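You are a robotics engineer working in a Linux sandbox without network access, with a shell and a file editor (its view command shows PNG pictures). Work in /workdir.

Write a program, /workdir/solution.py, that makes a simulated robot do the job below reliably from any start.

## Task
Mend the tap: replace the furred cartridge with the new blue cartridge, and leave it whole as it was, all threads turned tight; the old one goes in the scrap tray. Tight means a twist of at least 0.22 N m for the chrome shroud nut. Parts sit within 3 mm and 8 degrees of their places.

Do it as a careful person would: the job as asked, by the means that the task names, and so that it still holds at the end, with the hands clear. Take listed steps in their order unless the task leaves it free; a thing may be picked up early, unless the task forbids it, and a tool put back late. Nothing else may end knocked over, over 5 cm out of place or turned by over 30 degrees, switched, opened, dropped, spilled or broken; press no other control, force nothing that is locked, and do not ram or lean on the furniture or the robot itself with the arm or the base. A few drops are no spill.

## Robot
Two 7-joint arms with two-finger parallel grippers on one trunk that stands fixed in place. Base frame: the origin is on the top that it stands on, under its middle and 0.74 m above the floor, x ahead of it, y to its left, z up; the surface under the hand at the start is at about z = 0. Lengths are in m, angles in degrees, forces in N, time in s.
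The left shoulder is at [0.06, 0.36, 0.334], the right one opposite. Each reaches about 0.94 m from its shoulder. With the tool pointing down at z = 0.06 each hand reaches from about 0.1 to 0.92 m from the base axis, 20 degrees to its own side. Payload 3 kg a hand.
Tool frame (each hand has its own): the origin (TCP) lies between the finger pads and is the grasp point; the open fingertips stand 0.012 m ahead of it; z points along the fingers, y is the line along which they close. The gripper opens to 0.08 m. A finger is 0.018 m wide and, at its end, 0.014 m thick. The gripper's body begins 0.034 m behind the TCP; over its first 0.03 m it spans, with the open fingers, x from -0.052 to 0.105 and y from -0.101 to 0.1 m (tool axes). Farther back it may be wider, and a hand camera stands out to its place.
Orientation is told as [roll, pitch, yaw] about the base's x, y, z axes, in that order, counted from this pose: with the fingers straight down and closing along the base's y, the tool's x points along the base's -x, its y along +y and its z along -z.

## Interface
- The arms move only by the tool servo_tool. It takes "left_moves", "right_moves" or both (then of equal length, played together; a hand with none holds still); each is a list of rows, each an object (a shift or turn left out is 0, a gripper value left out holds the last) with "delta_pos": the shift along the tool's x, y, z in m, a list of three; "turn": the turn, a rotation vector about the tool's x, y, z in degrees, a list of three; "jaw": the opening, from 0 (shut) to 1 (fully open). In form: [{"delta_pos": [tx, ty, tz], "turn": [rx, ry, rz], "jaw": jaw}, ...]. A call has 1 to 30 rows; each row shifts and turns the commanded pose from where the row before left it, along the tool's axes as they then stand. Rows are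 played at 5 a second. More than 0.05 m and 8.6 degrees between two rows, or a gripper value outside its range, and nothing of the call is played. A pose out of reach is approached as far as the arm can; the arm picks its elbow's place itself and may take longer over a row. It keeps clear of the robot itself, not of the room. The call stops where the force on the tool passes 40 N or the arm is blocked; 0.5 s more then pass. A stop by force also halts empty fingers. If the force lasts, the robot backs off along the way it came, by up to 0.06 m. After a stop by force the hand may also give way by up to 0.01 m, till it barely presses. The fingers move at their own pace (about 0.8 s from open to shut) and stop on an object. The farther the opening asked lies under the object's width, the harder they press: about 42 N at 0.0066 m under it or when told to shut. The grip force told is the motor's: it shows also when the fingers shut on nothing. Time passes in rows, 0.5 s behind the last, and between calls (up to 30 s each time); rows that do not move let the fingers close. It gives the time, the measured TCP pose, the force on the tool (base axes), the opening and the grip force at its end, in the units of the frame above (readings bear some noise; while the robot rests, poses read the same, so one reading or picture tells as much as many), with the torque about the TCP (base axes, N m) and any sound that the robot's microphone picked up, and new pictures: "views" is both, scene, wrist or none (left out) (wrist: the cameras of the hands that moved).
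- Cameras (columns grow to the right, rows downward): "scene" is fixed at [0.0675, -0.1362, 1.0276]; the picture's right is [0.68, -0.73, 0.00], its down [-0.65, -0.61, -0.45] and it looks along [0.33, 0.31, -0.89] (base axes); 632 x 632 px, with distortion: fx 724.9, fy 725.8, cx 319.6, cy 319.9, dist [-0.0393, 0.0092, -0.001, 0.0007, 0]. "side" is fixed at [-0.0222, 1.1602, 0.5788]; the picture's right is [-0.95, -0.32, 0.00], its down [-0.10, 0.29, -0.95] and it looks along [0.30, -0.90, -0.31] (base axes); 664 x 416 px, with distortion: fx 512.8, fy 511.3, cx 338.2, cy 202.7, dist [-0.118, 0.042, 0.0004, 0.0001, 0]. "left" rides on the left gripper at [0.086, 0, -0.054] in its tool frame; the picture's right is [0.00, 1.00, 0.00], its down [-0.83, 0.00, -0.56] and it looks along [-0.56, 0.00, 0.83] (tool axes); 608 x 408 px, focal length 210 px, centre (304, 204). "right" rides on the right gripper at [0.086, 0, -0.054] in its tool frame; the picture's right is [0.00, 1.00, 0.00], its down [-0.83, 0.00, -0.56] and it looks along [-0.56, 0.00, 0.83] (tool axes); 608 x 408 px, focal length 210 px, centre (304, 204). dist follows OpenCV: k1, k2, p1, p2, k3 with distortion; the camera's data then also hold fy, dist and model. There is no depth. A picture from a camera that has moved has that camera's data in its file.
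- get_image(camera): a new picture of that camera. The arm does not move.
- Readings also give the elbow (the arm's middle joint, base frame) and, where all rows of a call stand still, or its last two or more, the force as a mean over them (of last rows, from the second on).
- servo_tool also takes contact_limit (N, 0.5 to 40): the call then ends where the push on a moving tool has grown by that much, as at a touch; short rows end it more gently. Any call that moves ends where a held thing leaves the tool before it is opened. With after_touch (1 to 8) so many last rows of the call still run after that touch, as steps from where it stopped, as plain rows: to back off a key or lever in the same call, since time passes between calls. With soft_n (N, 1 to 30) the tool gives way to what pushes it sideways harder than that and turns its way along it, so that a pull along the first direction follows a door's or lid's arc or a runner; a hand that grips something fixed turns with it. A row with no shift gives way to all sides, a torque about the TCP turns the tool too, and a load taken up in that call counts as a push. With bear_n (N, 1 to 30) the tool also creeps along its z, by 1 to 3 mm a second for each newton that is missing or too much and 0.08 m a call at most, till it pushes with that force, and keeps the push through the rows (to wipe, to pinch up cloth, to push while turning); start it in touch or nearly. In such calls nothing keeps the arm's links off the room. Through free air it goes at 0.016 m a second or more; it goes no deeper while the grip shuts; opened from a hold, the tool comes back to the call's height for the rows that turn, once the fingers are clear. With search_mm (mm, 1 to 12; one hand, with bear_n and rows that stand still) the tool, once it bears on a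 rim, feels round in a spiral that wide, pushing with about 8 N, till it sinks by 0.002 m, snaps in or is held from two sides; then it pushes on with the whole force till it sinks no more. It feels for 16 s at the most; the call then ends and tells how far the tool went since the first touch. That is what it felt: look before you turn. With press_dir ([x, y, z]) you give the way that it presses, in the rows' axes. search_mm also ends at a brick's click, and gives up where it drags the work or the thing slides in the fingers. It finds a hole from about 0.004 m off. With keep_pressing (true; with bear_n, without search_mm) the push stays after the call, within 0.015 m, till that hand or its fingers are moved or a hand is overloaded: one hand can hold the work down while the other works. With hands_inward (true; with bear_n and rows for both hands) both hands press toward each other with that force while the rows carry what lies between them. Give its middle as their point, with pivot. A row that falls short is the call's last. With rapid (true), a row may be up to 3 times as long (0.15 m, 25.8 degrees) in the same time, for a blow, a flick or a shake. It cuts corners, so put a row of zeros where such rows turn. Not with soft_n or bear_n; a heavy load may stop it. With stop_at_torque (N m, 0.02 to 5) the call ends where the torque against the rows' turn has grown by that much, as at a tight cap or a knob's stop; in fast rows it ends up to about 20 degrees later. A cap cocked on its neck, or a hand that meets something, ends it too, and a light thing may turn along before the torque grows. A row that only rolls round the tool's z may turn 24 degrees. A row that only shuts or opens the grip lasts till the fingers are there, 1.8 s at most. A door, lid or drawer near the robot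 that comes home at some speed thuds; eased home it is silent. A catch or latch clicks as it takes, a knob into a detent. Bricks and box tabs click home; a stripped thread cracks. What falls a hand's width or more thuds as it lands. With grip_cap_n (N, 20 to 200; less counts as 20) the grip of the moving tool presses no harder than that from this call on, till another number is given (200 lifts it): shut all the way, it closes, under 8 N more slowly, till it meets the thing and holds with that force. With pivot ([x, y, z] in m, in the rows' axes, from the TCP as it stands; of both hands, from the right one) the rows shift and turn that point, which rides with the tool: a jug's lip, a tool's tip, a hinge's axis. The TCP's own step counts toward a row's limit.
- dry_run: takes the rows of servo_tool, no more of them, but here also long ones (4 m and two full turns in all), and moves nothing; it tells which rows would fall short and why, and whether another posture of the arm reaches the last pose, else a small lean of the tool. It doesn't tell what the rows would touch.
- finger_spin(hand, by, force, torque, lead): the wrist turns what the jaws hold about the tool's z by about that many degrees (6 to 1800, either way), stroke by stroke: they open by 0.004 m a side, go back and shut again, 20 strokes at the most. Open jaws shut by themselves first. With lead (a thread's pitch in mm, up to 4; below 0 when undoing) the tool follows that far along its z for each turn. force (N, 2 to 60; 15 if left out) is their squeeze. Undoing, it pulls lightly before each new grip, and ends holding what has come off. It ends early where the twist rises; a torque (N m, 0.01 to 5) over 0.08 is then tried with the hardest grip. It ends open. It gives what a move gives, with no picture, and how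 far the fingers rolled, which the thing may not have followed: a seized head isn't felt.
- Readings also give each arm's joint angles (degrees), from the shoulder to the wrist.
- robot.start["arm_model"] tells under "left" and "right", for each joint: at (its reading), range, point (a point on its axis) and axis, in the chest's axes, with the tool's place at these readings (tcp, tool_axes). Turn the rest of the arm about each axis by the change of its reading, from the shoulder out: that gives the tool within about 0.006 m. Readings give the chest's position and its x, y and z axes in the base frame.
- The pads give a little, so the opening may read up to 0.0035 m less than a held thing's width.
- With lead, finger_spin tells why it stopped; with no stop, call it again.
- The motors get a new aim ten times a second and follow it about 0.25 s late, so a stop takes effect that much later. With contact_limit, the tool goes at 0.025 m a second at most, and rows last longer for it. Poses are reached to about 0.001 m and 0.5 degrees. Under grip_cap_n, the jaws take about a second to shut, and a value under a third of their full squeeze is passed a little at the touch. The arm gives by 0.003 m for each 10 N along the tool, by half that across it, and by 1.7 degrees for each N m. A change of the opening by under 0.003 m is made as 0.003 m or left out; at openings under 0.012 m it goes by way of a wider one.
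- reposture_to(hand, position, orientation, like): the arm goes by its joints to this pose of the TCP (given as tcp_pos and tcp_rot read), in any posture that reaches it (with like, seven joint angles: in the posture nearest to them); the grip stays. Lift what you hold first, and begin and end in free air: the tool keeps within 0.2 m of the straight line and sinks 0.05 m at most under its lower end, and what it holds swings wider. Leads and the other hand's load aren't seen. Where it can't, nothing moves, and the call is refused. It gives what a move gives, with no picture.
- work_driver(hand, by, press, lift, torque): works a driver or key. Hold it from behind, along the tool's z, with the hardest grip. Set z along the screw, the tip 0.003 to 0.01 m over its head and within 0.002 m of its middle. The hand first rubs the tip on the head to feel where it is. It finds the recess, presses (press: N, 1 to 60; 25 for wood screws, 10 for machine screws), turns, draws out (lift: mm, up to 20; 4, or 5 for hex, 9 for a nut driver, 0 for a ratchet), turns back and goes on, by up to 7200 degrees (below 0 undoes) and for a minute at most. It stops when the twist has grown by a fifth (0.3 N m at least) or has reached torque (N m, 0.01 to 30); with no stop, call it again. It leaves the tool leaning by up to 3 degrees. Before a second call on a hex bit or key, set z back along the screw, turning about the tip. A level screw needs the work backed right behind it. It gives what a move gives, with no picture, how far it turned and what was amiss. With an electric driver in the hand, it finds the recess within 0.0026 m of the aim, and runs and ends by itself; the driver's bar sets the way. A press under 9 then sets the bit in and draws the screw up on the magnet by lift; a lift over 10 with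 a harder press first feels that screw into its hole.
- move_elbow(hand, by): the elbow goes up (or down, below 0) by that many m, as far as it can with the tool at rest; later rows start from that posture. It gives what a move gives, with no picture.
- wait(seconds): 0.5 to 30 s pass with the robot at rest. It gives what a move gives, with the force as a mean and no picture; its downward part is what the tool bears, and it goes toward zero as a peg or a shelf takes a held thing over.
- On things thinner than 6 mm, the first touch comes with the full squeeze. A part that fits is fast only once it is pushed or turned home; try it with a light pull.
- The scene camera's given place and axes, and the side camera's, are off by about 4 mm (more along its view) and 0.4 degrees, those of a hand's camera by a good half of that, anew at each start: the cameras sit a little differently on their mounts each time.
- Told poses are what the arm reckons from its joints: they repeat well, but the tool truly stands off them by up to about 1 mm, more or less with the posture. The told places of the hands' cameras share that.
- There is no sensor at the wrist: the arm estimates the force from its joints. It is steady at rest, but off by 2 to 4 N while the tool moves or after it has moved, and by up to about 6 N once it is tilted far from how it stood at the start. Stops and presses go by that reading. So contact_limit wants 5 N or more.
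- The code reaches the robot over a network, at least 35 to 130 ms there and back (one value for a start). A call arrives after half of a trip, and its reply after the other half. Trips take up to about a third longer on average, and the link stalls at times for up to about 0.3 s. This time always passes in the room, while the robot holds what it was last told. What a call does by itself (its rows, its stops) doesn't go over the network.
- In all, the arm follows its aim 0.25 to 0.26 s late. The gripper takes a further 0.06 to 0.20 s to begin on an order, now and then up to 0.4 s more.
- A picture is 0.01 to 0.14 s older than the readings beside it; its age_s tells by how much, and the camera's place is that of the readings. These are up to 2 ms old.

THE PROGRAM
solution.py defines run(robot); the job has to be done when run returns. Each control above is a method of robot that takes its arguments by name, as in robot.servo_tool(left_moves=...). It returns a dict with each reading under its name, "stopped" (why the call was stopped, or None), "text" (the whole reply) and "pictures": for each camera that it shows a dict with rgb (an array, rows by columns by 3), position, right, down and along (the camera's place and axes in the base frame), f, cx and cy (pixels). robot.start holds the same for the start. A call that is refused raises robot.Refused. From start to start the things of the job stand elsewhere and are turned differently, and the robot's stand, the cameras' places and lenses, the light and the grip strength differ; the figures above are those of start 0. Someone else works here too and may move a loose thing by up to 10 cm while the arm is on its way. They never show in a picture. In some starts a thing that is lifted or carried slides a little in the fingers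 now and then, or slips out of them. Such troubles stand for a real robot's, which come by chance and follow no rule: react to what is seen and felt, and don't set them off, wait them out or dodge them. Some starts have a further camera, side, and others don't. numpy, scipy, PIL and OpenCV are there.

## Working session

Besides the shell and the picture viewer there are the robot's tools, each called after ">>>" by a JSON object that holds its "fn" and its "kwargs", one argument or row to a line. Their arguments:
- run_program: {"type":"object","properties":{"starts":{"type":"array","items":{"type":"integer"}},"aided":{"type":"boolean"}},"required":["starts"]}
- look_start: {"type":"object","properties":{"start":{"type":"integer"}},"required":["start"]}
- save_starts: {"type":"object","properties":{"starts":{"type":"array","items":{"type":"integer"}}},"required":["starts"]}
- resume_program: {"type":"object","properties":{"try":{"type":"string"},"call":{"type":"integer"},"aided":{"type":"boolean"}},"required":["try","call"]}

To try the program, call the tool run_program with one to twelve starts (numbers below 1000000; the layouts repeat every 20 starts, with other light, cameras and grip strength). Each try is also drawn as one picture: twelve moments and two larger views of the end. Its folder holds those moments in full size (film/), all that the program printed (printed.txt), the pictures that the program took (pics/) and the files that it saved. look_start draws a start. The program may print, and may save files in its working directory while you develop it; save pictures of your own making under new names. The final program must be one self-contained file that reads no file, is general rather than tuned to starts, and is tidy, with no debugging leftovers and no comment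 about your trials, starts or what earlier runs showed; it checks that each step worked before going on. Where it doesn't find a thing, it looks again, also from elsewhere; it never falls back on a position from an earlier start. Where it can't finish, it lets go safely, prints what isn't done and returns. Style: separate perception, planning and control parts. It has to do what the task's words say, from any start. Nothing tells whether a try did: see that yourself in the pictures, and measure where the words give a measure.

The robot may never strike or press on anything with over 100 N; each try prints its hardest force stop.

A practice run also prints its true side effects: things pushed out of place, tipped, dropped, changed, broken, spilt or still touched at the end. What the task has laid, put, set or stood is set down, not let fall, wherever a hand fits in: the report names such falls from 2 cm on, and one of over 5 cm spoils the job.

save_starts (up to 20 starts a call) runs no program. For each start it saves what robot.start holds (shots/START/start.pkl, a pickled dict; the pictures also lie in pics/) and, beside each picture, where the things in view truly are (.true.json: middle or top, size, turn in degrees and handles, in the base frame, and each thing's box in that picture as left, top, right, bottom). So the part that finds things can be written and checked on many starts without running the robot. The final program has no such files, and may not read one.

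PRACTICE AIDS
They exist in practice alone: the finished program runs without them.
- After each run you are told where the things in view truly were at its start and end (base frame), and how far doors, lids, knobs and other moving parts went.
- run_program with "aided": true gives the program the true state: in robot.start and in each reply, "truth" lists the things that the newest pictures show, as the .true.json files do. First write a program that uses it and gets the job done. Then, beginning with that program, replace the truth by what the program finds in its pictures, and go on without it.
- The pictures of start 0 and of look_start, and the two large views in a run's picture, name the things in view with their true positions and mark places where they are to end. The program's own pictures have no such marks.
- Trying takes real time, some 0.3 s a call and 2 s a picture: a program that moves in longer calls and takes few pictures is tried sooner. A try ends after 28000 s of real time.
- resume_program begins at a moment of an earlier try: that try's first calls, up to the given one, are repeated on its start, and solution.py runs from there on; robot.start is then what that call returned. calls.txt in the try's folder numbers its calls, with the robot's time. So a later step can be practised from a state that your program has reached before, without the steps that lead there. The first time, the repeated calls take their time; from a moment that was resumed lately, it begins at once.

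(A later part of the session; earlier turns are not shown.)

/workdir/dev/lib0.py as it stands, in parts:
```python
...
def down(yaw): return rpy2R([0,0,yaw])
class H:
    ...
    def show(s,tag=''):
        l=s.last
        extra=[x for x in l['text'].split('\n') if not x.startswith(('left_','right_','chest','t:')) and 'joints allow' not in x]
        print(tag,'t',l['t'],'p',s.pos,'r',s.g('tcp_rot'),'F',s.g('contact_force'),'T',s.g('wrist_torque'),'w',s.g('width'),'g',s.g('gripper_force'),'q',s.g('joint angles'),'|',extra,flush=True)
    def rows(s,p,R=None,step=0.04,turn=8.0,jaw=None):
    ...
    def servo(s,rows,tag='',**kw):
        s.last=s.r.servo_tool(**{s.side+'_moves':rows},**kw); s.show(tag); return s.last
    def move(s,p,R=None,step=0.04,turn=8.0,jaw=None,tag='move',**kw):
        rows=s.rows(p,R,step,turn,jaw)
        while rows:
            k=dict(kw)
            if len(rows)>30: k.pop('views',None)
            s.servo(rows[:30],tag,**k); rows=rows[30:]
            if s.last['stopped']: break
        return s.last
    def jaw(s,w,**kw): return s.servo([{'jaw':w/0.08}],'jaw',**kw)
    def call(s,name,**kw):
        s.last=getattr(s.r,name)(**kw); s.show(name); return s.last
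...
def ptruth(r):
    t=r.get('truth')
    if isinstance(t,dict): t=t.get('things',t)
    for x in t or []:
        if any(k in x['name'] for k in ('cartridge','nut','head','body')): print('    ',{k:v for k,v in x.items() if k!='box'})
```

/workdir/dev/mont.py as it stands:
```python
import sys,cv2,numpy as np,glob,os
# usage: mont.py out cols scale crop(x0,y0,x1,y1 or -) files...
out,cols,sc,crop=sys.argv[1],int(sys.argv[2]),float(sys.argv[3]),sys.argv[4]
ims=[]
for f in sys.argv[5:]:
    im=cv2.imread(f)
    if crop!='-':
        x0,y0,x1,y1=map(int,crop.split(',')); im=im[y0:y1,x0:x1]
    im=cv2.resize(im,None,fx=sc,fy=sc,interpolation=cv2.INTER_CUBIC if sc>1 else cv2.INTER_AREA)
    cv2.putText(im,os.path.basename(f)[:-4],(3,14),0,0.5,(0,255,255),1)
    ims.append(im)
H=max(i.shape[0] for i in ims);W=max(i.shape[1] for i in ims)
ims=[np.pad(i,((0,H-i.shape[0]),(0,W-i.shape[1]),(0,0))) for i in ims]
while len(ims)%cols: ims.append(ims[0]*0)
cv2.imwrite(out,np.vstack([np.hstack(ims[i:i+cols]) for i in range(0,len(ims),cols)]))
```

>>> {"fn": "resume_program", "kwargs": {
  "try": "003_start0",
  "call": 26,
  "aided": true
}}

```text
start 0: the program ran to its end; ended at 141 s after 5 calls; force stops 2, the hardest at 40 N; side effects: tp nut is still touched; picture: runs/004_start0/film.png
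truly, at the start (base frame, m): blue cartridge middle [0.259, 0.135, 0.042], turned -175.0 degrees; chrome shroud nut middle [0.385, -0.03, 0.104], turned -90.0 degrees; white tap head middle [0.385, -0.03, 0.137], turned -90.0 degrees; scrap top [0.403, 0.132, 0.016], turned 150.0 degrees; pillar tap leaflet middle [0.613, 0.029, 0.133], turned -92.0 degrees; yellow t-shirt middle [0.437, -0.295, 0.022], its own corners (two of the hem, then the upper outer ends) [[0.386, -0.318, 0.003], [0.441, -0.289, 0.002], [0.469, -0.357, 0.001], [0.393, -0.18, 0.002]], the middle of its top edge [0.482, -0.26, 0.002], 22% lying open; east sash window middle [1.015, -0.05, 0.552], slid to 0.0 (shut 0.0, open 0.45); scrap tray middle [0.403, 0.132, 0.023], turned 150.0 degrees
truly, at the end (base frame, m): blue cartridge middle [0.259, 0.135, 0.042], turned -175.0 degrees; chrome shroud nut middle [0.385, -0.03, 0.182], turned -60.0 degrees; white tap head middle [0.269, 0.062, 0.027], turned -90.0 degrees; furred cartridge middle [0.385, -0.03, 0.108], turned -90.0 degrees; scrap top [0.403, 0.132, 0.016], turned 150.0 degrees; pillar tap body middle [0.357, -0.03, 0.057], turned -90.0 degrees; tap parts board middle [0.355, 0.065, 0.006], turned -90.0 degrees; scrap tray middle [0.403, 0.132, 0.023], turned 150.0 degrees; pillar tap leaflet middle [0.613, 0.029, 0.133], turned -92.0 degrees; yellow t-shirt middle [0.437, -0.295, 0.022], its own corners (two of the hem, then the upper outer ends) [[0.386, -0.318, 0.003], [0.441, -0.289, 0.002], [0.469, -0.357, 0.001], [0.393, -0.18, 0.002]], the middle of its top edge [0.482, -0.26, 0.002], 22% lying open; tray goods board middle [0.365, -0.125, -0.179], turned -90.0 degrees; east sash window middle [1.015, -0.05, 0.552],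 slid to 0.0 (shut 0.0, open 0.45)
truly, parts that move: east sash window slides from 0 (shut) to 450 (open) mm: 0 at the start, 0 to 0 on the way, 0 at the end
start t 65.6 p [ 0.385  -0.0301  0.1051] r [ 0.4 -0.4 29.8] F [-0.2  1.  -2. ] T [-0.15 -0.04  0.11] w 0.0749 g 0.1 q [ 29.9  17.5  19.1 135.4 -12.9  28.8  89.4] | ['stops so far: 2, the hardest at 40 N']
finger_spin t 101.5 p [ 0.3853 -0.0302  0.1069] r [ 0.1 -0.2 30.3] F [-0.4 -0.6 -1.2] T [-0.03 -0.04  0.06] w 0.0749 g 0.2 q [ 35.2  16.8  14.1 135.7  -9.   28.3  87. ] | ['stops so far: 2, the hardest at 40 N', 'fingers rolled: -360.0', 'strokes: 3']
 t 102.2 p [ 0.3853 -0.0302  0.1069] r [ 0.1 -0.2 30.3] F [-0.4 -0.6 -1.1] T [-0.03 -0.04  0.06] w 0.0749 g 0.0 q [ 35.2  16.8  14.1 135.7  -9.   28.3  87. ] | ['stops so far: 2, the hardest at 40 N']
{'name': 'chrome shroud nut', 'centre': [0.385, -0.03, 0.107], 'size': [0.05, 0.05, 0.029], 'yaw': -60.0, 'tilt': 0, 'foot_top_z': [0.093, 0.122]}
finger_spin t 136.3 p [ 0.3852 -0.0306  0.1129] r [ 0.1 -0.1 30.7] F [ 0.9  0.3 -1.5] T [-0.1  -0.01  0.04] w 0.0499 g 16.5 q [ 38.   15.7  11.6 135.8  -6.7  29.1  85.7] | ['stops so far: 2, the hardest at 40 N', 'fingers rolled: -360.0', 'strokes: 3', 'stopped: it has come off its thread and is still held']
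 t 137.5 p [ 0.3852 -0.0305  0.1126] r [ 0.1 -0.1 30.7] F [ 0.9  0.3 -1.4] T [-0.1  -0.01  0.04] w 0.0499 g 42.4 q [ 38.   15.7  11.5 135.8  -6.7  29.1  85.7] | ['stops so far: 2, the hardest at 40 N']
{'name': 'chrome shroud nut', 'centre': [0.386, -0.03, 0.114], 'size': [0.05, 0.05, 0.029], 'yaw': -60.0, 'tilt': 0, 'foot_top_z': [0.099, 0.129]}
move t 140.9 p [ 0.3849 -0.0301  0.1809] r [ 0.1 -0.1 30.7] F [-0.5  1.  -1.8] T [-0.15  0.02 -0.1 ] w 0.0499 g 42.1 q [ 37.    6.7  13.1 135.3  -2.6  38.4  82.8] | ['stops so far: 2, the hardest at 40 N']
     {'name': 'blue cartridge', 'centre': [0.259, 0.135, 0.042], 'size': [0.028, 0.028, 0.06], 'yaw': -175.0, 'tilt': 0, 'foot_top_z': [0.012, 0.072]}
     {'name': 'chrome shroud nut', 'centre': [0.385, -0.03, 0.182], 'size': [0.05, 0.05, 0.029], 'yaw': -60.0, 'tilt': 0, 'foot_top_z': [0.167, 0.197]}
     {'name': 'white tap head', 'centre': [0.269, 0.062, 0.027], 'size': [0.042, 0.042, 0.029], 'yaw': -90.0, 'tilt': 0, 'foot_top_z': [0.012, 0.041]}
     {'name': 'furred cartridge', 'centre': [0.385, -0.03, 0.108], 'size': [0.028, 0.028, 0.06], 'yaw': -90.0, 'tilt': 0, 'foot_top_z': [0.078, 0.138]}
     {'name': 'pillar tap body', 'centre': [0.357, -0.03, 0.057], 'size': [0.15, 0.166, 0.09], 'yaw': -90.0, 'tilt': 0, 'foot_top_z': [0.012, 0.102]}
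```

```bash
cd /workdir/dev; cat > e4.py <<'EOF'
def run(robot):
    h=H(robot,'left')
    c=np.array([0.385,-0.03,0.137])
    h.show('start')
    h.move([0.305,0.215,0.18],down(-90),views='wrist')
    h.move([0.305,0.215,0.04],down(-90),step=0.03)
    h.move([0.305,0.215,0.02],down(-90),step=0.003,contact_limit=5,views='wrist')
    h.jaw(0.07,views='wrist'); ptruth(h.last)
    h.move([0.305,0.215,0.10],down(-90),views='wrist')
    h.move([0.305,0.215,0.19],down(-90),views='wrist')
    h.move([c[0],c[1],0.19],down(0),views='wrist',jaw=1)
    h.move([c[0],c[1],0.14],down(0),views='wrist')
    h.move([c[0],c[1],0.115],down(0),views='wrist',step=0.01); ptruth(h.last)
    h.jaw(0,views='wrist')
    for i in range(8):
        h.servo([{'delta_pos':[0,0,-0.002]}],'pull')
    h.move([c[0],c[1],0.19],down(0),views='wrist',step=0.005); ptruth(h.last)
    h.move([c[0]+0.05,c[1],0.19],down(0),views='wrist')
    h.move([0.403,0.132,0.19],down(0))
    h.move([0.403,0.132,0.07],down(0))
    h.move([0.403,0.132,0.04],down(0),step=0.003,contact_limit=5,views='wrist')
    h.jaw(0.05,views='wrist'); ptruth(h.last)
    h.move([0.403,0.132,0.19],down(0),views='wrist',jaw=1)
    h.move([c[0]+0.086,c[1],0.19],down(0),views='wrist')
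    h.move([c[0]+0.04,c[1],0.13],down(0),views='wrist')
    h.move([c[0],c[1],0.13],down(0),views='wrist')
EOF
cat lib0.py e4.py > ../solution.py; cat ../runs/004_start0/calls.txt | tail -7
```

```text
25 64.8 s finger_spin
26 65.6 s servo_tool
27 101.5 s finger_spin
28 102.2 s servo_tool
29 136.3 s finger_spin
30 137.5 s servo_tool
31 140.9 s servo_tool
```

>>> {"fn": "resume_program", "kwargs": {
  "try": "004_start0",
  "call": 31,
  "aided": true
}}

```text
start 0: the program ran to its end; ended at 180 s after 28 calls; force stops 0; side effects: none; picture: runs/005_start0/film.png
truly, at the start (base frame, m): blue cartridge middle [0.259, 0.135, 0.042], turned -175.0 degrees; chrome shroud nut middle [0.385, -0.03, 0.104], turned -90.0 degrees; white tap head middle [0.385, -0.03, 0.137], turned -90.0 degrees; scrap top [0.403, 0.132, 0.016], turned 150.0 degrees; pillar tap leaflet middle [0.613, 0.029, 0.133], turned -92.0 degrees; yellow t-shirt middle [0.437, -0.295, 0.022], its own corners (two of the hem, then the upper outer ends) [[0.386, -0.318, 0.003], [0.441, -0.289, 0.002], [0.469, -0.357, 0.001], [0.393, -0.18, 0.002]], the middle of its top edge [0.482, -0.26, 0.002], 22% lying open; east sash window middle [1.015, -0.05, 0.552], slid to 0.0 (shut 0.0, open 0.45); scrap tray middle [0.403, 0.132, 0.023], turned 150.0 degrees
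truly, at the end (base frame, m): blue cartridge middle [0.259, 0.135, 0.042], turned -175.0 degrees; chrome shroud nut middle [0.305, 0.214, 0.027], turned 180.0 degrees; white tap head middle [0.269, 0.062, 0.027], turned -90.0 degrees; furred cartridge middle [0.404, 0.133, 0.046], turned -90.0 degrees; scrap top [0.403, 0.132, 0.016], turned 150.0 degrees; pillar tap body middle [0.357, -0.03, 0.057], turned -90.0 degrees; tap parts board middle [0.355, 0.065, 0.006], turned -90.0 degrees; scrap tray middle [0.403, 0.132, 0.023], turned 150.0 degrees; pillar tap leaflet middle [0.613, 0.029, 0.133], turned -92.0 degrees; yellow t-shirt middle [0.437, -0.295, 0.022], its own corners (two of the hem, then the upper outer ends) [[0.386, -0.318, 0.003], [0.441, -0.289, 0.002], [0.469, -0.357, 0.001], [0.393, -0.18, 0.002]], the middle of its top edge [0.482, -0.26, 0.002], 22% lying open; tray goods board middle [0.365, -0.125, -0.179], turned -90.0 degrees; east sash window middle [1.015, -0.05, 0.552], slid to 0.0 (shut 0.0, open 0.45)
truly, parts that move: east sash window slides from 0 (shut) to 450 (open) mm: 0 at the start, 0 to 0 on the way, 0 at the end
r [0.  0.1 0.2] F [-0.1  0.1 -1.5] T [-0.04  0.02  0.02] w 0.0266 g 42.3 q [ 82.9 -14.1 -51.5 152.5 -18.   37.9  46.8] | ['stops so far: 2, the hardest at 40 N']
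move t 170.1 p [0.4032 0.1319 0.0705] r [ 0.2  0.  -0.4] F [ 0.8  1.  -0.9] T [-0.11  0.1  -0.02] w 0.0266 g 42.0 q [ 79.6  16.3 -39.2 151.5  32.9  18.7   9.6] | ['stops so far: 2, the hardest at 40 N']
move t 172.3 p [0.4034 0.1325 0.0527] r [0.2 0.  0.2] F [ 0.4  0.4 -0.6] T [-0.02  0.03  0.05] w 0.0266 g 41.9 q [ 75.1  19.6 -33.6 150.3  38.8  17.    5.7] | ['stops so far: 2, the hardest at 40 N', "stopped in row 8 (left hand): the force on the tool changed by as much as was asked; the commanded pose now lies on the row's line, as far along as the tool got"]
jaw t 173.4 p [0.4034 0.1325 0.0527] r [0.2 0.  0.2] F [ 0.2  0.2 -0.7] T [-0.03  0.04  0.04] w 0.0496 g 0.0 q [ 75.1  19.6 -33.6 150.3  38.8  17.    5.7] | ['stops so far: 2, the hardest at 40 N']
     {'name': 'blue cartridge', 'centre': [0.259, 0.135, 0.042], 'size': [0.028, 0.028, 0.06], 'yaw': -175.0, 'tilt': 0, 'foot_top_z': [0.012, 0.072]}
     {'name': 'chrome shroud nut', 'centre': [0.305, 0.214, 0.027], 'size': [0.05, 0.05, 0.029], 'yaw': 180.0, 'tilt': 0, 'foot_top_z': [0.012, 0.041]}
     {'name': 'white tap head', 'centre': [0.269, 0.062, 0.027], 'size': [0.042, 0.042, 0.029], 'yaw': -90.0, 'tilt': 0, 'foot_top_z': [0.012, 0.041]}
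     {'name': 'furred cartridge', 'centre': [0.404, 0.133, 0.046], 'size': [0.028, 0.028, 0.06], 'yaw': -90.0, 'tilt': 0, 'foot_top_z': [0.016, 0.076]}
     {'name': 'pillar tap body', 'centre': [0.357, -0.03, 0.057], 'size': [0.15, 0.166, 0.09], 'yaw': -90.0, 'tilt': 0, 'foot_top_z': [0.012, 0.102]}
move t 174.8 p [0.4023 0.1329 0.1894] r [-0.2 -0.3  0.1] F [ 1.4  0.4 -1.9] T [-0.05  0.16  0.1 ] w 0.0797 g 0.0 q [ 85.7 -15.3 -54.7 152.9 -20.7  37.6  48.7] | ['stops so far: 2, the hardest at 40 N']
move t 177.1 p [ 0.4706 -0.0302  0.1899] r [ 0.1  0.2 -0.1] F [ 0.   0.  -1.3] T [-0.04  0.08 -0.02] w 0.0797 g 0.1 q [ 90.9  20.9 -48.7 122.1  22.   46.1  28.4] | ['stops so far: 2, the hardest at 40 N']
move t 178.9 p [ 0.4255 -0.0309  0.1307] r [ 0.1  0.2 -0.1] F [ 0.   0.7 -0.6] T [-0.16  0.05 -0.1 ] w 0.0797 g 0.0 q [ 92.9  23.5 -44.9 129.1  27.9  37.3  27.5] | ['stops so far: 2, the hardest at 40 N']
move t 179.8 p [ 0.3853 -0.0299  0.1304] r [-0.3 -0.3  0. ] F [-0.5 -0.6 -0.7] T [-0.01 -0.03  0.01] w 0.0797 g 0.0 q [ 98.2  19.  -46.1 135.3  25.1  33.4  32.4] | ['stops so far: 2, the hardest at 40 N']
```

```bash
cd /workdir; grep -v "^     {" runs/005_start0/printed.txt | sed "s/q \[[^]]*\]//; s/'stops so far[^']*'//" | cut -c1-230 | head -24; python3 dev/mont.py v/a.png 5 1.2 150,60,460,400 $(ls runs/005_start0/pics/0[0-9][0-9]_left.png | tail -15)
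```

```text
start t 140.9 p [ 0.3851 -0.0299  0.1808] r [ 0.1 -0.1 30.7] F [-0.5  1.  -1.8] T [-0.15  0.02 -0.1 ] w 0.0499 g 41.6  | []
move t 144.9 p [0.3042 0.2137 0.1796] r [ -0.2   0.2 -89.9] F [ 0.1 -0.6 -0.9] T [-0.03 -0.03  0.09] w 0.0499 g 41.9  | []
move t 146.4 p [0.3053 0.2145 0.0763] r [  0.1  -0.1 -89.7] F [-0.7  0.2 -0.7] T [-0.09 -0.02  0.1 ] w 0.0499 g 41.9  | ["left hand out of reach, approached as far as the arm can: row 4 (row 4: the arm would meet the robot's body;
move t 147.3 p [0.3051 0.2147 0.0751] r [  0.1  -0.1 -89.7] F [-0.7  0.  -0.5] T [-0.04 -0.08  0.13] w 0.0499 g 41.9  | ["left hand out of reach, approached as far as the arm can: row 2 (row 2: the arm would meet the robot's body;
jaw t 148.5 p [0.3051 0.2147 0.0751] r [  0.1  -0.1 -89.7] F [-0.7  0.   0.3] T [-0.04 -0.08  0.13] w 0.0701 g 0.1  | []
move t 149.3 p [0.3053 0.2151 0.1001] r [  0.2  -0.1 -90.2] F [-0.7  0.8 -0.7] T [-0.21 -0.06 -0.04] w 0.0701 g 0.0  | []
move t 150.4 p [0.305  0.2153 0.1902] r [ -0.1   0.  -90.2] F [-0.5 -0.1 -1.5] T [-0.01 -0.06  0.1 ] w 0.0701 g 0.1  | []
move t 153.4 p [ 0.386  -0.0309  0.1896] r [0.1 0.2 0.6] F [0.  1.5 0.5] T [-0.24  0.01 -0.03] w 0.08 g 0.0  | []
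move t 154.4 p [ 0.386  -0.0286  0.1401] r [ 0.1 -0.2 -0.1] F [ 0.4 -0.5 -0.5] T [0.02 0.06 0.08] w 0.08 g 0.0  | []
move t 155.6 p [ 0.3843 -0.0311  0.1148] r [-0.2  0.1 -0.2] F [ 0.4 -0.2  0. ] T [0.03 0.   0.12] w 0.08 g 0.2  | []
jaw t 157.0 p [ 0.3843 -0.0309  0.1148] r [-0.2  0.1 -0.2] F [ 0.   0.  -0.2] T [ 0.04 -0.03  0.09] w 0.0266 g 41.9  | []
pull t 157.7 p [ 0.3844 -0.0306  0.1167] r [-0.2  0.1 -0.2] F [ 0.  -0.2 -0.7] T [-0.02  0.06  0.08] w 0.0266 g 42.3  | []
pull t 158.5 p [ 0.3842 -0.0309  0.1185] r [-0.2  0.1 -0.2] F [ 0.1 -0.2 -1. ] T [-0.05  0.09  0.19] w 0.0266 g 41.9  | []
pull t 159.2 p [ 0.3843 -0.0308  0.1208] r [-0.2  0.1 -0.2] F [ 0.4  0.1 -1.3] T [-0.1   0.12  0.1 ] w 0.0266 g 42.5  | []
pull t 160.0 p [ 0.3842 -0.0309  0.1227] r [-0.2  0.1 -0.2] F [ 0.3 -0.2 -1. ] T [-0.14  0.06  0.05] w 0.0266 g 42.2  | []
pull t 160.8 p [ 0.3841 -0.0308  0.1244] r [-0.2  0.1 -0.2] F [ 0.2 -0.4 -1.2] T [-0.03  0.11  0.01] w 0.0266 g 42.3  | []
pull t 161.5 p [ 0.3843 -0.0307  0.1267] r [-0.2  0.1 -0.2] F [ 0.1 -0.1 -0.9] T [-0.04  0.06  0.08] w 0.0266 g 41.8  | []
pull t 162.3 p [ 0.3842 -0.0307  0.1286] r [-0.2  0.1 -0.2] F [ 0.1  0.  -1. ] T [-0.12  0.07  0.17] w 0.0266 g 41.9  | []
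pull t 163.1 p [ 0.3843 -0.0305  0.1306] r [-0.2  0.1 -0.2] F [-0.1  0.1 -1.2] T [-0.16  0.08  0.15] w 0.0266 g 42.6  | []
move t 166.0 p [ 0.3857 -0.0303  0.1907] r [ 0.2 -0.2 -0.2] F [ 0.6 -0.2 -2.2] T [-0.14  0.12  0.11] w 0.0266 g 41.9  | []
move t 167.0 p [ 0.4346 -0.0302  0.1898] r [-0.2  0.1  0.2] F [-0.8  0.6 -1.9] T [-0.12  0.02  0.14] w 0.0266 g 41.9  | []
move t 168.6 p [0.403  0.1325 0.1902] r [0.  0.1 0.2] F [-0.1  0.1 -1.5] T [-0.04  0.02  0.02] w 0.0266 g 42.3  | []
move t 170.1 p [0.4032 0.1319 0.0705] r [ 0.2  0.  -0.4] F [ 0.8  1.  -0.9] T [-0.11  0.1  -0.02] w 0.0266 g 42.0  | []
move t 172.3 p [0.4034 0.1325 0.0527] r [0.2 0.  0.2] F [ 0.4  0.4 -0.6] T [-0.02  0.03  0.05] w 0.0266 g 41.9  | [, "stopped in row 8 (left hand): the force on the tool changed by as much as was asked; the commanded pose now lies
```

View /workdir/v/a.png

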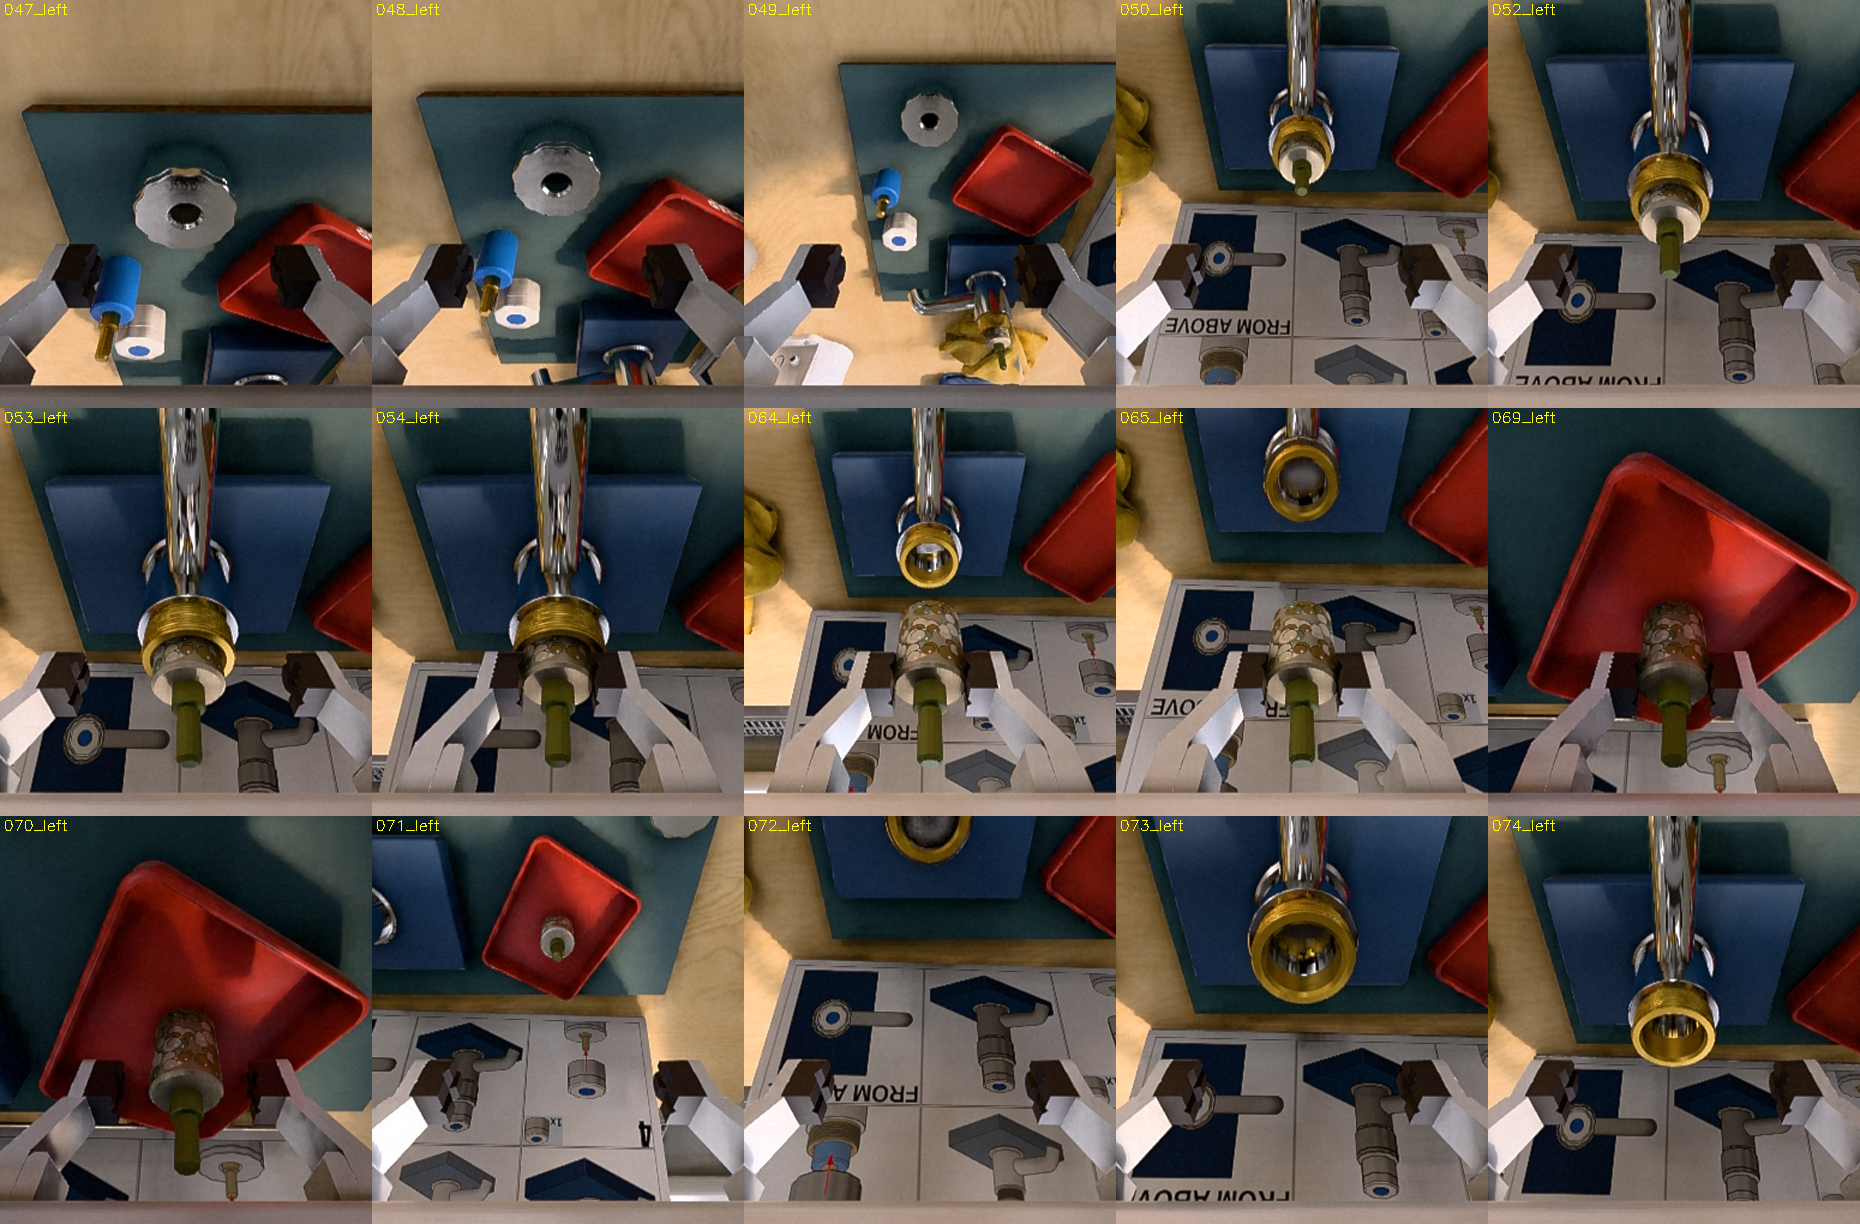

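```bash
cd /workdir/dev; sed -i "s/and 'joints allow' not in x\]/and 'joints allow' not in x and 'stops so far' not in x]/; s/,'q',s.g('joint angles'),/,/" lib0.py; cat > e5.py <<'EOF'
def run(robot):
    h=H(robot,'left')
    c=np.array([0.385,-0.03,0.137])
    h.show('start')
    h.move([c[0],c[1],0.19],down(0))
    b=[0.259,0.135]
    for y in (-45,0,45):
        h.move([b[0],b[1],0.10],down(y),views='wrist',jaw=1) if y!=-45 else (h.move([b[0],b[1],0.19],down(y)),h.move([b[0],b[1],0.10],down(y),views='wrist'))
    h.move([b[0],b[1],0.10],down(0),jaw=0.6)
    h.move([b[0],b[1],0.049],down(0),step=0.01,views='wrist')
    h.jaw(0,views='wrist')
    h.move([b[0],b[1],0.19],down(0),views='wrist')
    h.move([c[0],c[1],0.19],down(0))
    h.move([c[0],c[1],0.145],down(0),step=0.01)
    h.move([c[0],c[1],0.145],down(0),views='wrist'); ptruth(h.last)
    h.move([c[0],c[1],0.110],down(0),step=0.002,contact_limit=6,views='wrist'); ptruth(h.last)
    h.servo([{}]*8,bear_n=12); 
    h.jaw(0.05,views='wrist'); ptruth(h.last)
    h.move([c[0],c[1],0.19],down(0),views='wrist')
EOF
cat lib0.py e5.py > ../solution.py; cat ../runs/005_start0/calls.txt | tail -2
```

```text
58 178.9 s servo_tool
59 179.8 s servo_tool
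```

>>> {"fn": "resume_program", "kwargs": {
  "try": "005_start0",
  "call": 59,
  "aided": true
}}

```text
start 0: the program ran to its end; ended at 208 s after 16 calls; force stops 0; side effects: none; picture: runs/006_start0/film.png
truly, at the start (base frame, m): blue cartridge middle [0.259, 0.135, 0.042], turned -175.0 degrees; chrome shroud nut middle [0.385, -0.03, 0.104], turned -90.0 degrees; white tap head middle [0.385, -0.03, 0.137], turned -90.0 degrees; scrap top [0.403, 0.132, 0.016], turned 150.0 degrees; pillar tap leaflet middle [0.613, 0.029, 0.133], turned -92.0 degrees; yellow t-shirt middle [0.437, -0.295, 0.022], its own corners (two of the hem, then the upper outer ends) [[0.386, -0.318, 0.003], [0.441, -0.289, 0.002], [0.469, -0.357, 0.001], [0.393, -0.18, 0.002]], the middle of its top edge [0.482, -0.26, 0.002], 22% lying open; east sash window middle [1.015, -0.05, 0.552], slid to 0.0 (shut 0.0, open 0.45); scrap tray middle [0.403, 0.132, 0.023], turned 150.0 degrees
truly, at the end (base frame, m): blue cartridge middle [0.385, -0.03, 0.108], turned -175.0 degrees; chrome shroud nut middle [0.305, 0.214, 0.027], turned 180.0 degrees; white tap head middle [0.269, 0.062, 0.027], turned -90.0 degrees; furred cartridge middle [0.404, 0.133, 0.046], turned -90.0 degrees; scrap top [0.403, 0.132, 0.016], turned 150.0 degrees; pillar tap body middle [0.357, -0.03, 0.057], turned -90.0 degrees; tap parts board middle [0.355, 0.065, 0.006], turned -90.0 degrees; scrap tray middle [0.403, 0.132, 0.023], turned 150.0 degrees; pillar tap leaflet middle [0.613, 0.029, 0.133], turned -92.0 degrees; yellow t-shirt middle [0.437, -0.295, 0.022], its own corners (two of the hem, then the upper outer ends) [[0.386, -0.318, 0.003], [0.441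, -0.289, 0.002], [0.469, -0.357, 0.001], [0.393, -0.18, 0.002]], the middle of its top edge [0.482, -0.26, 0.002], 22% lying open; tray goods board middle [0.365, -0.125, -0.179], turned -90.0 degrees; east sash window middle [1.015, -0.05, 0.552], slid to 0.0 (shut 0.0, open 0.45)
truly, parts that move: east sash window slides from 0 (shut) to 450 (open) mm: 0 at the start, 0 to 0 on the way, 0 at the end
yaw': -90.0, 'tilt': 0, 'foot_top_z': [0.012, 0.041]}
     {'name': 'furred cartridge', 'centre': [0.404, 0.133, 0.046], 'size': [0.028, 0.028, 0.06], 'yaw': -90.0, 'tilt': 0, 'foot_top_z': [0.016, 0.076]}
     {'name': 'pillar tap body', 'centre': [0.357, -0.03, 0.057], 'size': [0.15, 0.166, 0.09], 'yaw': -90.0, 'tilt': 0, 'foot_top_z': [0.012, 0.102]}
move t 203.0 p [ 0.3853 -0.0298  0.1148] r [0.  0.1 0.2] F [0.5 0.4 0. ] T [-0.07 -0.05  0.08] w 0.0266 g 41.9 | ["stopped in row 17 (left hand): the force on the tool changed by as much as was asked; the commanded pose now lies on the row's line, as far along as the tool got"]
     {'name': 'blue cartridge', 'centre': [0.385, -0.03, 0.108], 'size': [0.028, 0.028, 0.06], 'yaw': -175.0, 'tilt': 1, 'foot_top_z': [0.078, 0.138]}
     {'name': 'chrome shroud nut', 'centre': [0.305, 0.214, 0.027], 'size': [0.05, 0.05, 0.029], 'yaw': 180.0, 'tilt': 0, 'foot_top_z': [0.012, 0.041]}
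     {'name': 'white tap head', 'centre': [0.269, 0.062, 0.027], 'size': [0.042, 0.042, 0.029], 'yaw': -90.0, 'tilt': 0, 'foot_top_z': [0.012, 0.041]}
     {'name': 'furred cartridge', 'centre': [0.404, 0.133, 0.046], 'size': [0.028, 0.028, 0.06], 'yaw': -90.0, 'tilt': 0, 'foot_top_z': [0.016, 0.076]}
     {'name': 'pillar tap body', 'centre': [0.357, -0.03, 0.057], 'size': [0.15, 0.166, 0.09], 'yaw': -90.0, 'tilt': 0, 'foot_top_z': [0.012, 0.102]}
 t 205.1 p [ 0.3856 -0.0303  0.1144] r [0.2 0.1 0.3] F [-3.3  2.8 13.9] T [ 0.15 -0.03  0.13] w 0.0266 g 41.8 | []
jaw t 207.1 p [ 0.3856 -0.0304  0.1144] r [0.2 0.1 0.3] F [ 0.1 -0.1  0. ] T [ 0.02  0.02 -0.04] w 0.0506 g 0.1 | []
     {'name': 'blue cartridge', 'centre': [0.385, -0.03, 0.108], 'size': [0.028, 0.028, 0.06], 'yaw': -175.0, 'tilt': 0, 'foot_top_z': [0.078, 0.138]}
     {'name': 'chrome shroud nut', 'centre': [0.305, 0.214, 0.027], 'size': [0.05, 0.05, 0.029], 'yaw': 180.0, 'tilt': 0, 'foot_top_z': [0.012, 0.041]}
     {'name': 'white tap head', 'centre': [0.269, 0.062, 0.027], 'size': [0.042, 0.042, 0.029], 'yaw': -90.0, 'tilt': 0, 'foot_top_z': [0.012, 0.041]}
     {'name': 'furred cartridge', 'centre': [0.404, 0.133, 0.046], 'size': [0.028, 0.028, 0.06], 'yaw': -90.0, 'tilt': 0, 'foot_top_z': [0.016, 0.076]}
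     {'name': 'pillar tap body', 'centre': [0.357, -0.03, 0.057], 'size': [0.15, 0.166, 0.09], 'yaw': -90.0, 'tilt': 0, 'foot_top_z': [0.012, 0.102]}
move t 208.1 p [ 0.3841 -0.0292  0.1853] r [-0.5  0.1 -0.2] F [ 0.4  1.  -1.4] T [-0.27  0.08  0.  ] w 0.0506 g 0.1 | []
```

```bash
cd /workdir; python3 dev/mont.py v/a.png 4 2.6 215,150,395,360 $(ls runs/006_start0/pics/0[0-9][0-9]_left.png | tail -10 | head -8); cat >> dev/lib0.py <<'EOF'
def pt(r,*names):
    for x in r.get('truth') or []:
        if any(n in x['name'] for n in names): print('    ',x['name'],x['centre'],x['yaw'],x['tilt'],x['foot_top_z'])
EOF
cd dev; cat > e6.py <<'EOF'
def run(robot):
    h=H(robot,'left')
    c=np.array([0.385,-0.03,0.137])
    n=[0.305,0.214]
    h.move([c[0],c[1],0.19],down(0),jaw=1)
    h.move([n[0],n[1],0.19],down(15))
    r=robot.dry_run(left_moves=h.rows([n[0],n[1],0.03],down(15))); print(r['text'])
    h.move([n[0],n[1],0.10],down(15),views='wrist')
    h.move([n[0],n[1],0.05],down(15),step=0.01,views='wrist',contact_limit=8)
    h.move([n[0],n[1],0.028],down(15),step=0.01,views='wrist',contact_limit=8)
    pt(h.last,'nut')
EOF
cat lib0.py e6.py > ../solution.py; cat ../runs/006_start0/calls.txt | tail -2
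```

```text
74 207.1 s servo_tool
75 208.1 s servo_tool
```

View /workdir/v/a.png

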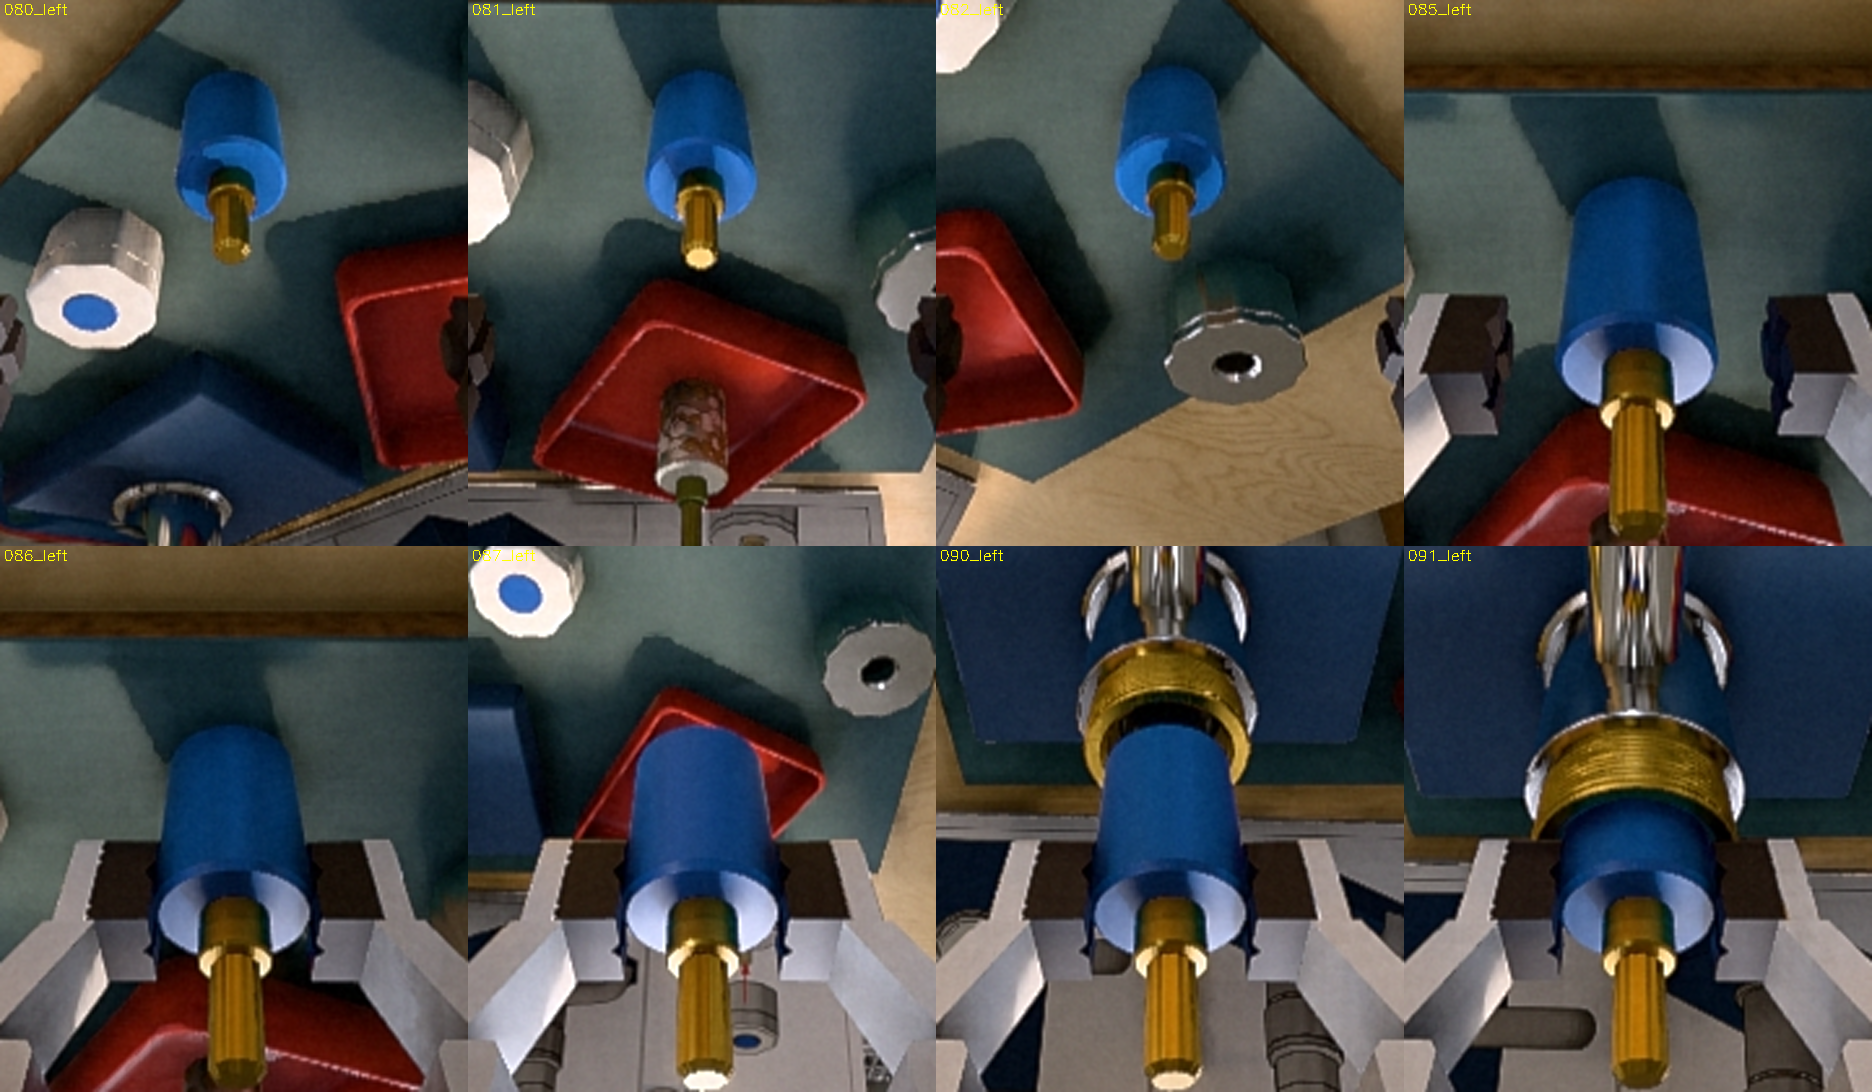

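```bash
cd /workdir/dev; cat > e6.py <<'EOF'
def run(robot):
    l=H(robot,'left'); h=H(robot,'right')
    c=np.array([0.385,-0.03,0.137])
    n=[0.305,0.214]
    l.move([0.385,0.1,0.3],down(0),jaw=1)
    l.move([0.40,0.55,0.35],down(0),jaw=1)
    h.last=l.last
    h.move([0.4,-0.1,0.3],down(0))
    h.move([n[0],n[1],0.19],down(75))
    h.call('wait',seconds=0.5); h.call('wait',seconds=1)
    h.servo([{}]);h.servo([{'delta_pos':[0.0005,0,0]}]);h.servo([{'delta_pos':[0.0005,0,0]}]);h.servo([{'delta_pos':[-0.0005,0,0]}]);h.servo([{'delta_pos':[-0.0005,0,0]}])
    h.move([n[0],n[1],0.10],down(15),views='wrist')
    r=robot.dry_run(right_moves=h.rows([n[0],n[1],0.03],down(15))); print({k:v for k,v in r.items()})
    h.move([n[0],n[1],0.10],down(-105+180),views='wrist')
    h.move([n[0],n[1],0.10],down(15))
    h.move([n[0],n[1],0.10],down(-45))
    h.move([n[0],n[1],0.10],down(-105))
    h.move([n[0],n[1],0.05],step=0.01,contact_limit=8)
    h.move([n[0],n[1],0.028],step=0.01,views='wrist',contact_limit=8)
    h.jaw(0)
    h.move([n[0],n[1],0.18],views='wrist')
    pt(h.last,'nut')
    h.move([c[0],c[1],0.18],down(0))
    h.move([c[0],c[1],0.16],down(0),step=0.005)
    h.move([c[0],c[1],0.158],down(0),views='wrist'); pt(h.last,'nut','blue')
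    h.move([c[0],c[1],0.10],down(0),step=0.002,contact_limit=6,views='wrist'); pt(h.last,'nut','blue')
    h.servo([{}]*5,bear_n=6,views='wrist'); pt(h.last,'nut','blue')
EOF
cat lib0.py e6.py > ../solution.py
```

```text
(no output)
```

>>> {"fn": "resume_program", "kwargs": {
  "try": "006_start0",
  "call": 75,
  "aided": true
}}

```text
start 0: the program ran to its end; ended at 251 s after 26 calls; force stops 0; side effects: tp nut is still touched; picture: runs/007_start0/film.png
truly, at the start (base frame, m): blue cartridge middle [0.259, 0.135, 0.042], turned -175.0 degrees; chrome shroud nut middle [0.385, -0.03, 0.104], turned -90.0 degrees; white tap head middle [0.385, -0.03, 0.137], turned -90.0 degrees; scrap top [0.403, 0.132, 0.016], turned 150.0 degrees; pillar tap leaflet middle [0.613, 0.029, 0.133], turned -92.0 degrees; yellow t-shirt middle [0.437, -0.295, 0.022], its own corners (two of the hem, then the upper outer ends) [[0.386, -0.318, 0.003], [0.441, -0.289, 0.002], [0.469, -0.357, 0.001], [0.393, -0.18, 0.002]], the middle of its top edge [0.482, -0.26, 0.002], 22% lying open; east sash window middle [1.015, -0.05, 0.552], slid to 0.0 (shut 0.0, open 0.45); scrap tray middle [0.403, 0.132, 0.023], turned 150.0 degrees
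truly, at the end (base frame, m): blue cartridge middle [0.385, -0.03, 0.108], turned -175.0 degrees; chrome shroud nut middle [0.385, -0.03, 0.109], turned -97.0 degrees; white tap head middle [0.269, 0.062, 0.027], turned -90.0 degrees; furred cartridge middle [0.404, 0.133, 0.046], turned -90.0 degrees; scrap top [0.403, 0.132, 0.016], turned 150.0 degrees; pillar tap body middle [0.357, -0.03, 0.057], turned -90.0 degrees; tap parts board middle [0.355, 0.065, 0.006], turned -90.0 degrees; scrap tray middle [0.403, 0.132, 0.023], turned 150.0 degrees; pillar tap leaflet middle [0.613, 0.029, 0.133], turned -92.0 degrees; yellow t-shirt middle [0.437, -0.295, 0.022], its own corners (two of the hem, then the upper outer ends) [[0.386, -0.318, 0.003], [0.441, -0.289, 0.002], [0.469, -0.357, 0.001], [0.393, -0.18, 0.002]], the middle of its top edge [0.482, -0.26, 0.002], 22% lying open; tray goods board middle [0.365, -0.125, -0.179], turned -90.0 degrees
truly, parts that move: east sash window slides from 0 (shut) to 450 (open) mm: 0 at the start, 0 to 0 on the way, 0 at the end
': 0, 'foot_top_z': [0.0, 0.265]}], 'pictures': {}}
move t 228.6 p [0.3056 0.2131 0.1001] r [-0.3 -0.1 75. ] F [ 0.1 -0.7 -1.5] T [0.17 0.15 0.03] w 0.08 g 0.1 | []
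move t 230.7 p [0.3052 0.214  0.1003] r [-0.1  0.  14.8] F [ 0.2 -1.4 -2.4] T [ 0.21  0.1  -0.07] w 0.08 g 0.1 | []
move t 233.0 p [0.3044 0.2144 0.1   ] r [ -0.1   0.3 -44.8] F [-0.5 -2.5 -2.8] T [ 0.26 -0.05 -0.1 ] w 0.08 g 0.1 | []
move t 234.7 p [0.3049 0.2143 0.1   ] r [  0.    0.2 -83.8] F [ 0.  -1.2 -2.6] T [0.15 0.02 0.05] w 0.08 g 0.1 | ["right hand out of reach, approached as far as the arm can: row 6 (row 6: the arm would meet the robot's body; short by 0.0 m and 6.0 degrees)"]
move t 237.3 p [0.3054 0.2127 0.0501] r [  0.    0.2 -83.8] F [0.4 1.4 0.1] T [-0.07 -0.03  0.04] w 0.08 g 0.0 | []
move t 238.0 p [0.3053 0.2127 0.0491] r [  0.1   0.2 -83.8] F [0.8 1.5 0.2] T [-0.13  0.06  0.13] w 0.08 g 0.1 | ["right hand out of reach, approached as far as the arm can: row 1 (row 1: the arm would meet the robot's body; short by 0.006 m and 0.0 degrees)"]
jaw t 239.7 p [0.305  0.2131 0.0491] r [  0.1   0.2 -83.8] F [ 0.3  1.6 -0.3] T [-0.08  0.08  0.15] w 0.0486 g 41.8 | []
move t 241.1 p [0.3058 0.214  0.1809] r [  0.    0.2 -83.8] F [-0.5 -1.2 -2.4] T [0.22 0.   0.02] w 0.0486 g 41.9 | []
     chrome shroud nut [0.306, 0.216, 0.158] 180.0 0 [0.144, 0.173]
move t 243.9 p [ 0.3846 -0.0298  0.1804] r [-0.1 -0.1  0. ] F [-0.8  0.5 -1.6] T [ 0.05 -0.11 -0.07] w 0.0486 g 41.8 | []
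move t 245.4 p [ 0.3849 -0.0298  0.1597] r [-0.1 -0.1 -0.2] F [-0.3 -0.8 -0.7] T [0.13 0.06 0.05] w 0.0486 g 41.9 | []
move t 246.2 p [ 0.3848 -0.0302  0.1582] r [0.2 0.3 0.2] F [-0.2 -1.7 -1.5] T [0.39 0.05 0.  ] w 0.0486 g 41.3 | []
     blue cartridge [0.385, -0.03, 0.108] -175.0 0 [0.078, 0.138]
     chrome shroud nut [0.384, -0.03, 0.136] -96.0 0 [0.121, 0.15]
move t 249.8 p [ 0.3865 -0.0299  0.1315] r [0.2 0.  0.2] F [ 3.7  0.7 -3. ] T [ 0.2  -0.09  0.05] w 0.0486 g 42.2 | ["stopped in row 15 (right hand): the force on the tool changed by as much as was asked; the commanded pose now lies on the row's line, as far along as the tool got"]
     blue cartridge [0.385, -0.03, 0.108] -175.0 0 [0.078, 0.138]
     chrome shroud nut [0.385, -0.03, 0.109] -97.0 0 [0.094, 0.123]
 t 251.4 p [ 0.3863 -0.0297  0.1314] r [0.2 0.1 0.2] F [-0.4 -1.3  5.8] T [ 0.14  0.08 -0.1 ] w 0.0486 g 41.5 | []
     blue cartridge [0.385, -0.03, 0.108] -175.0 0 [0.078, 0.138]
     chrome shroud nut [0.385, -0.03, 0.109] -97.0 0 [0.094, 0.123]
```

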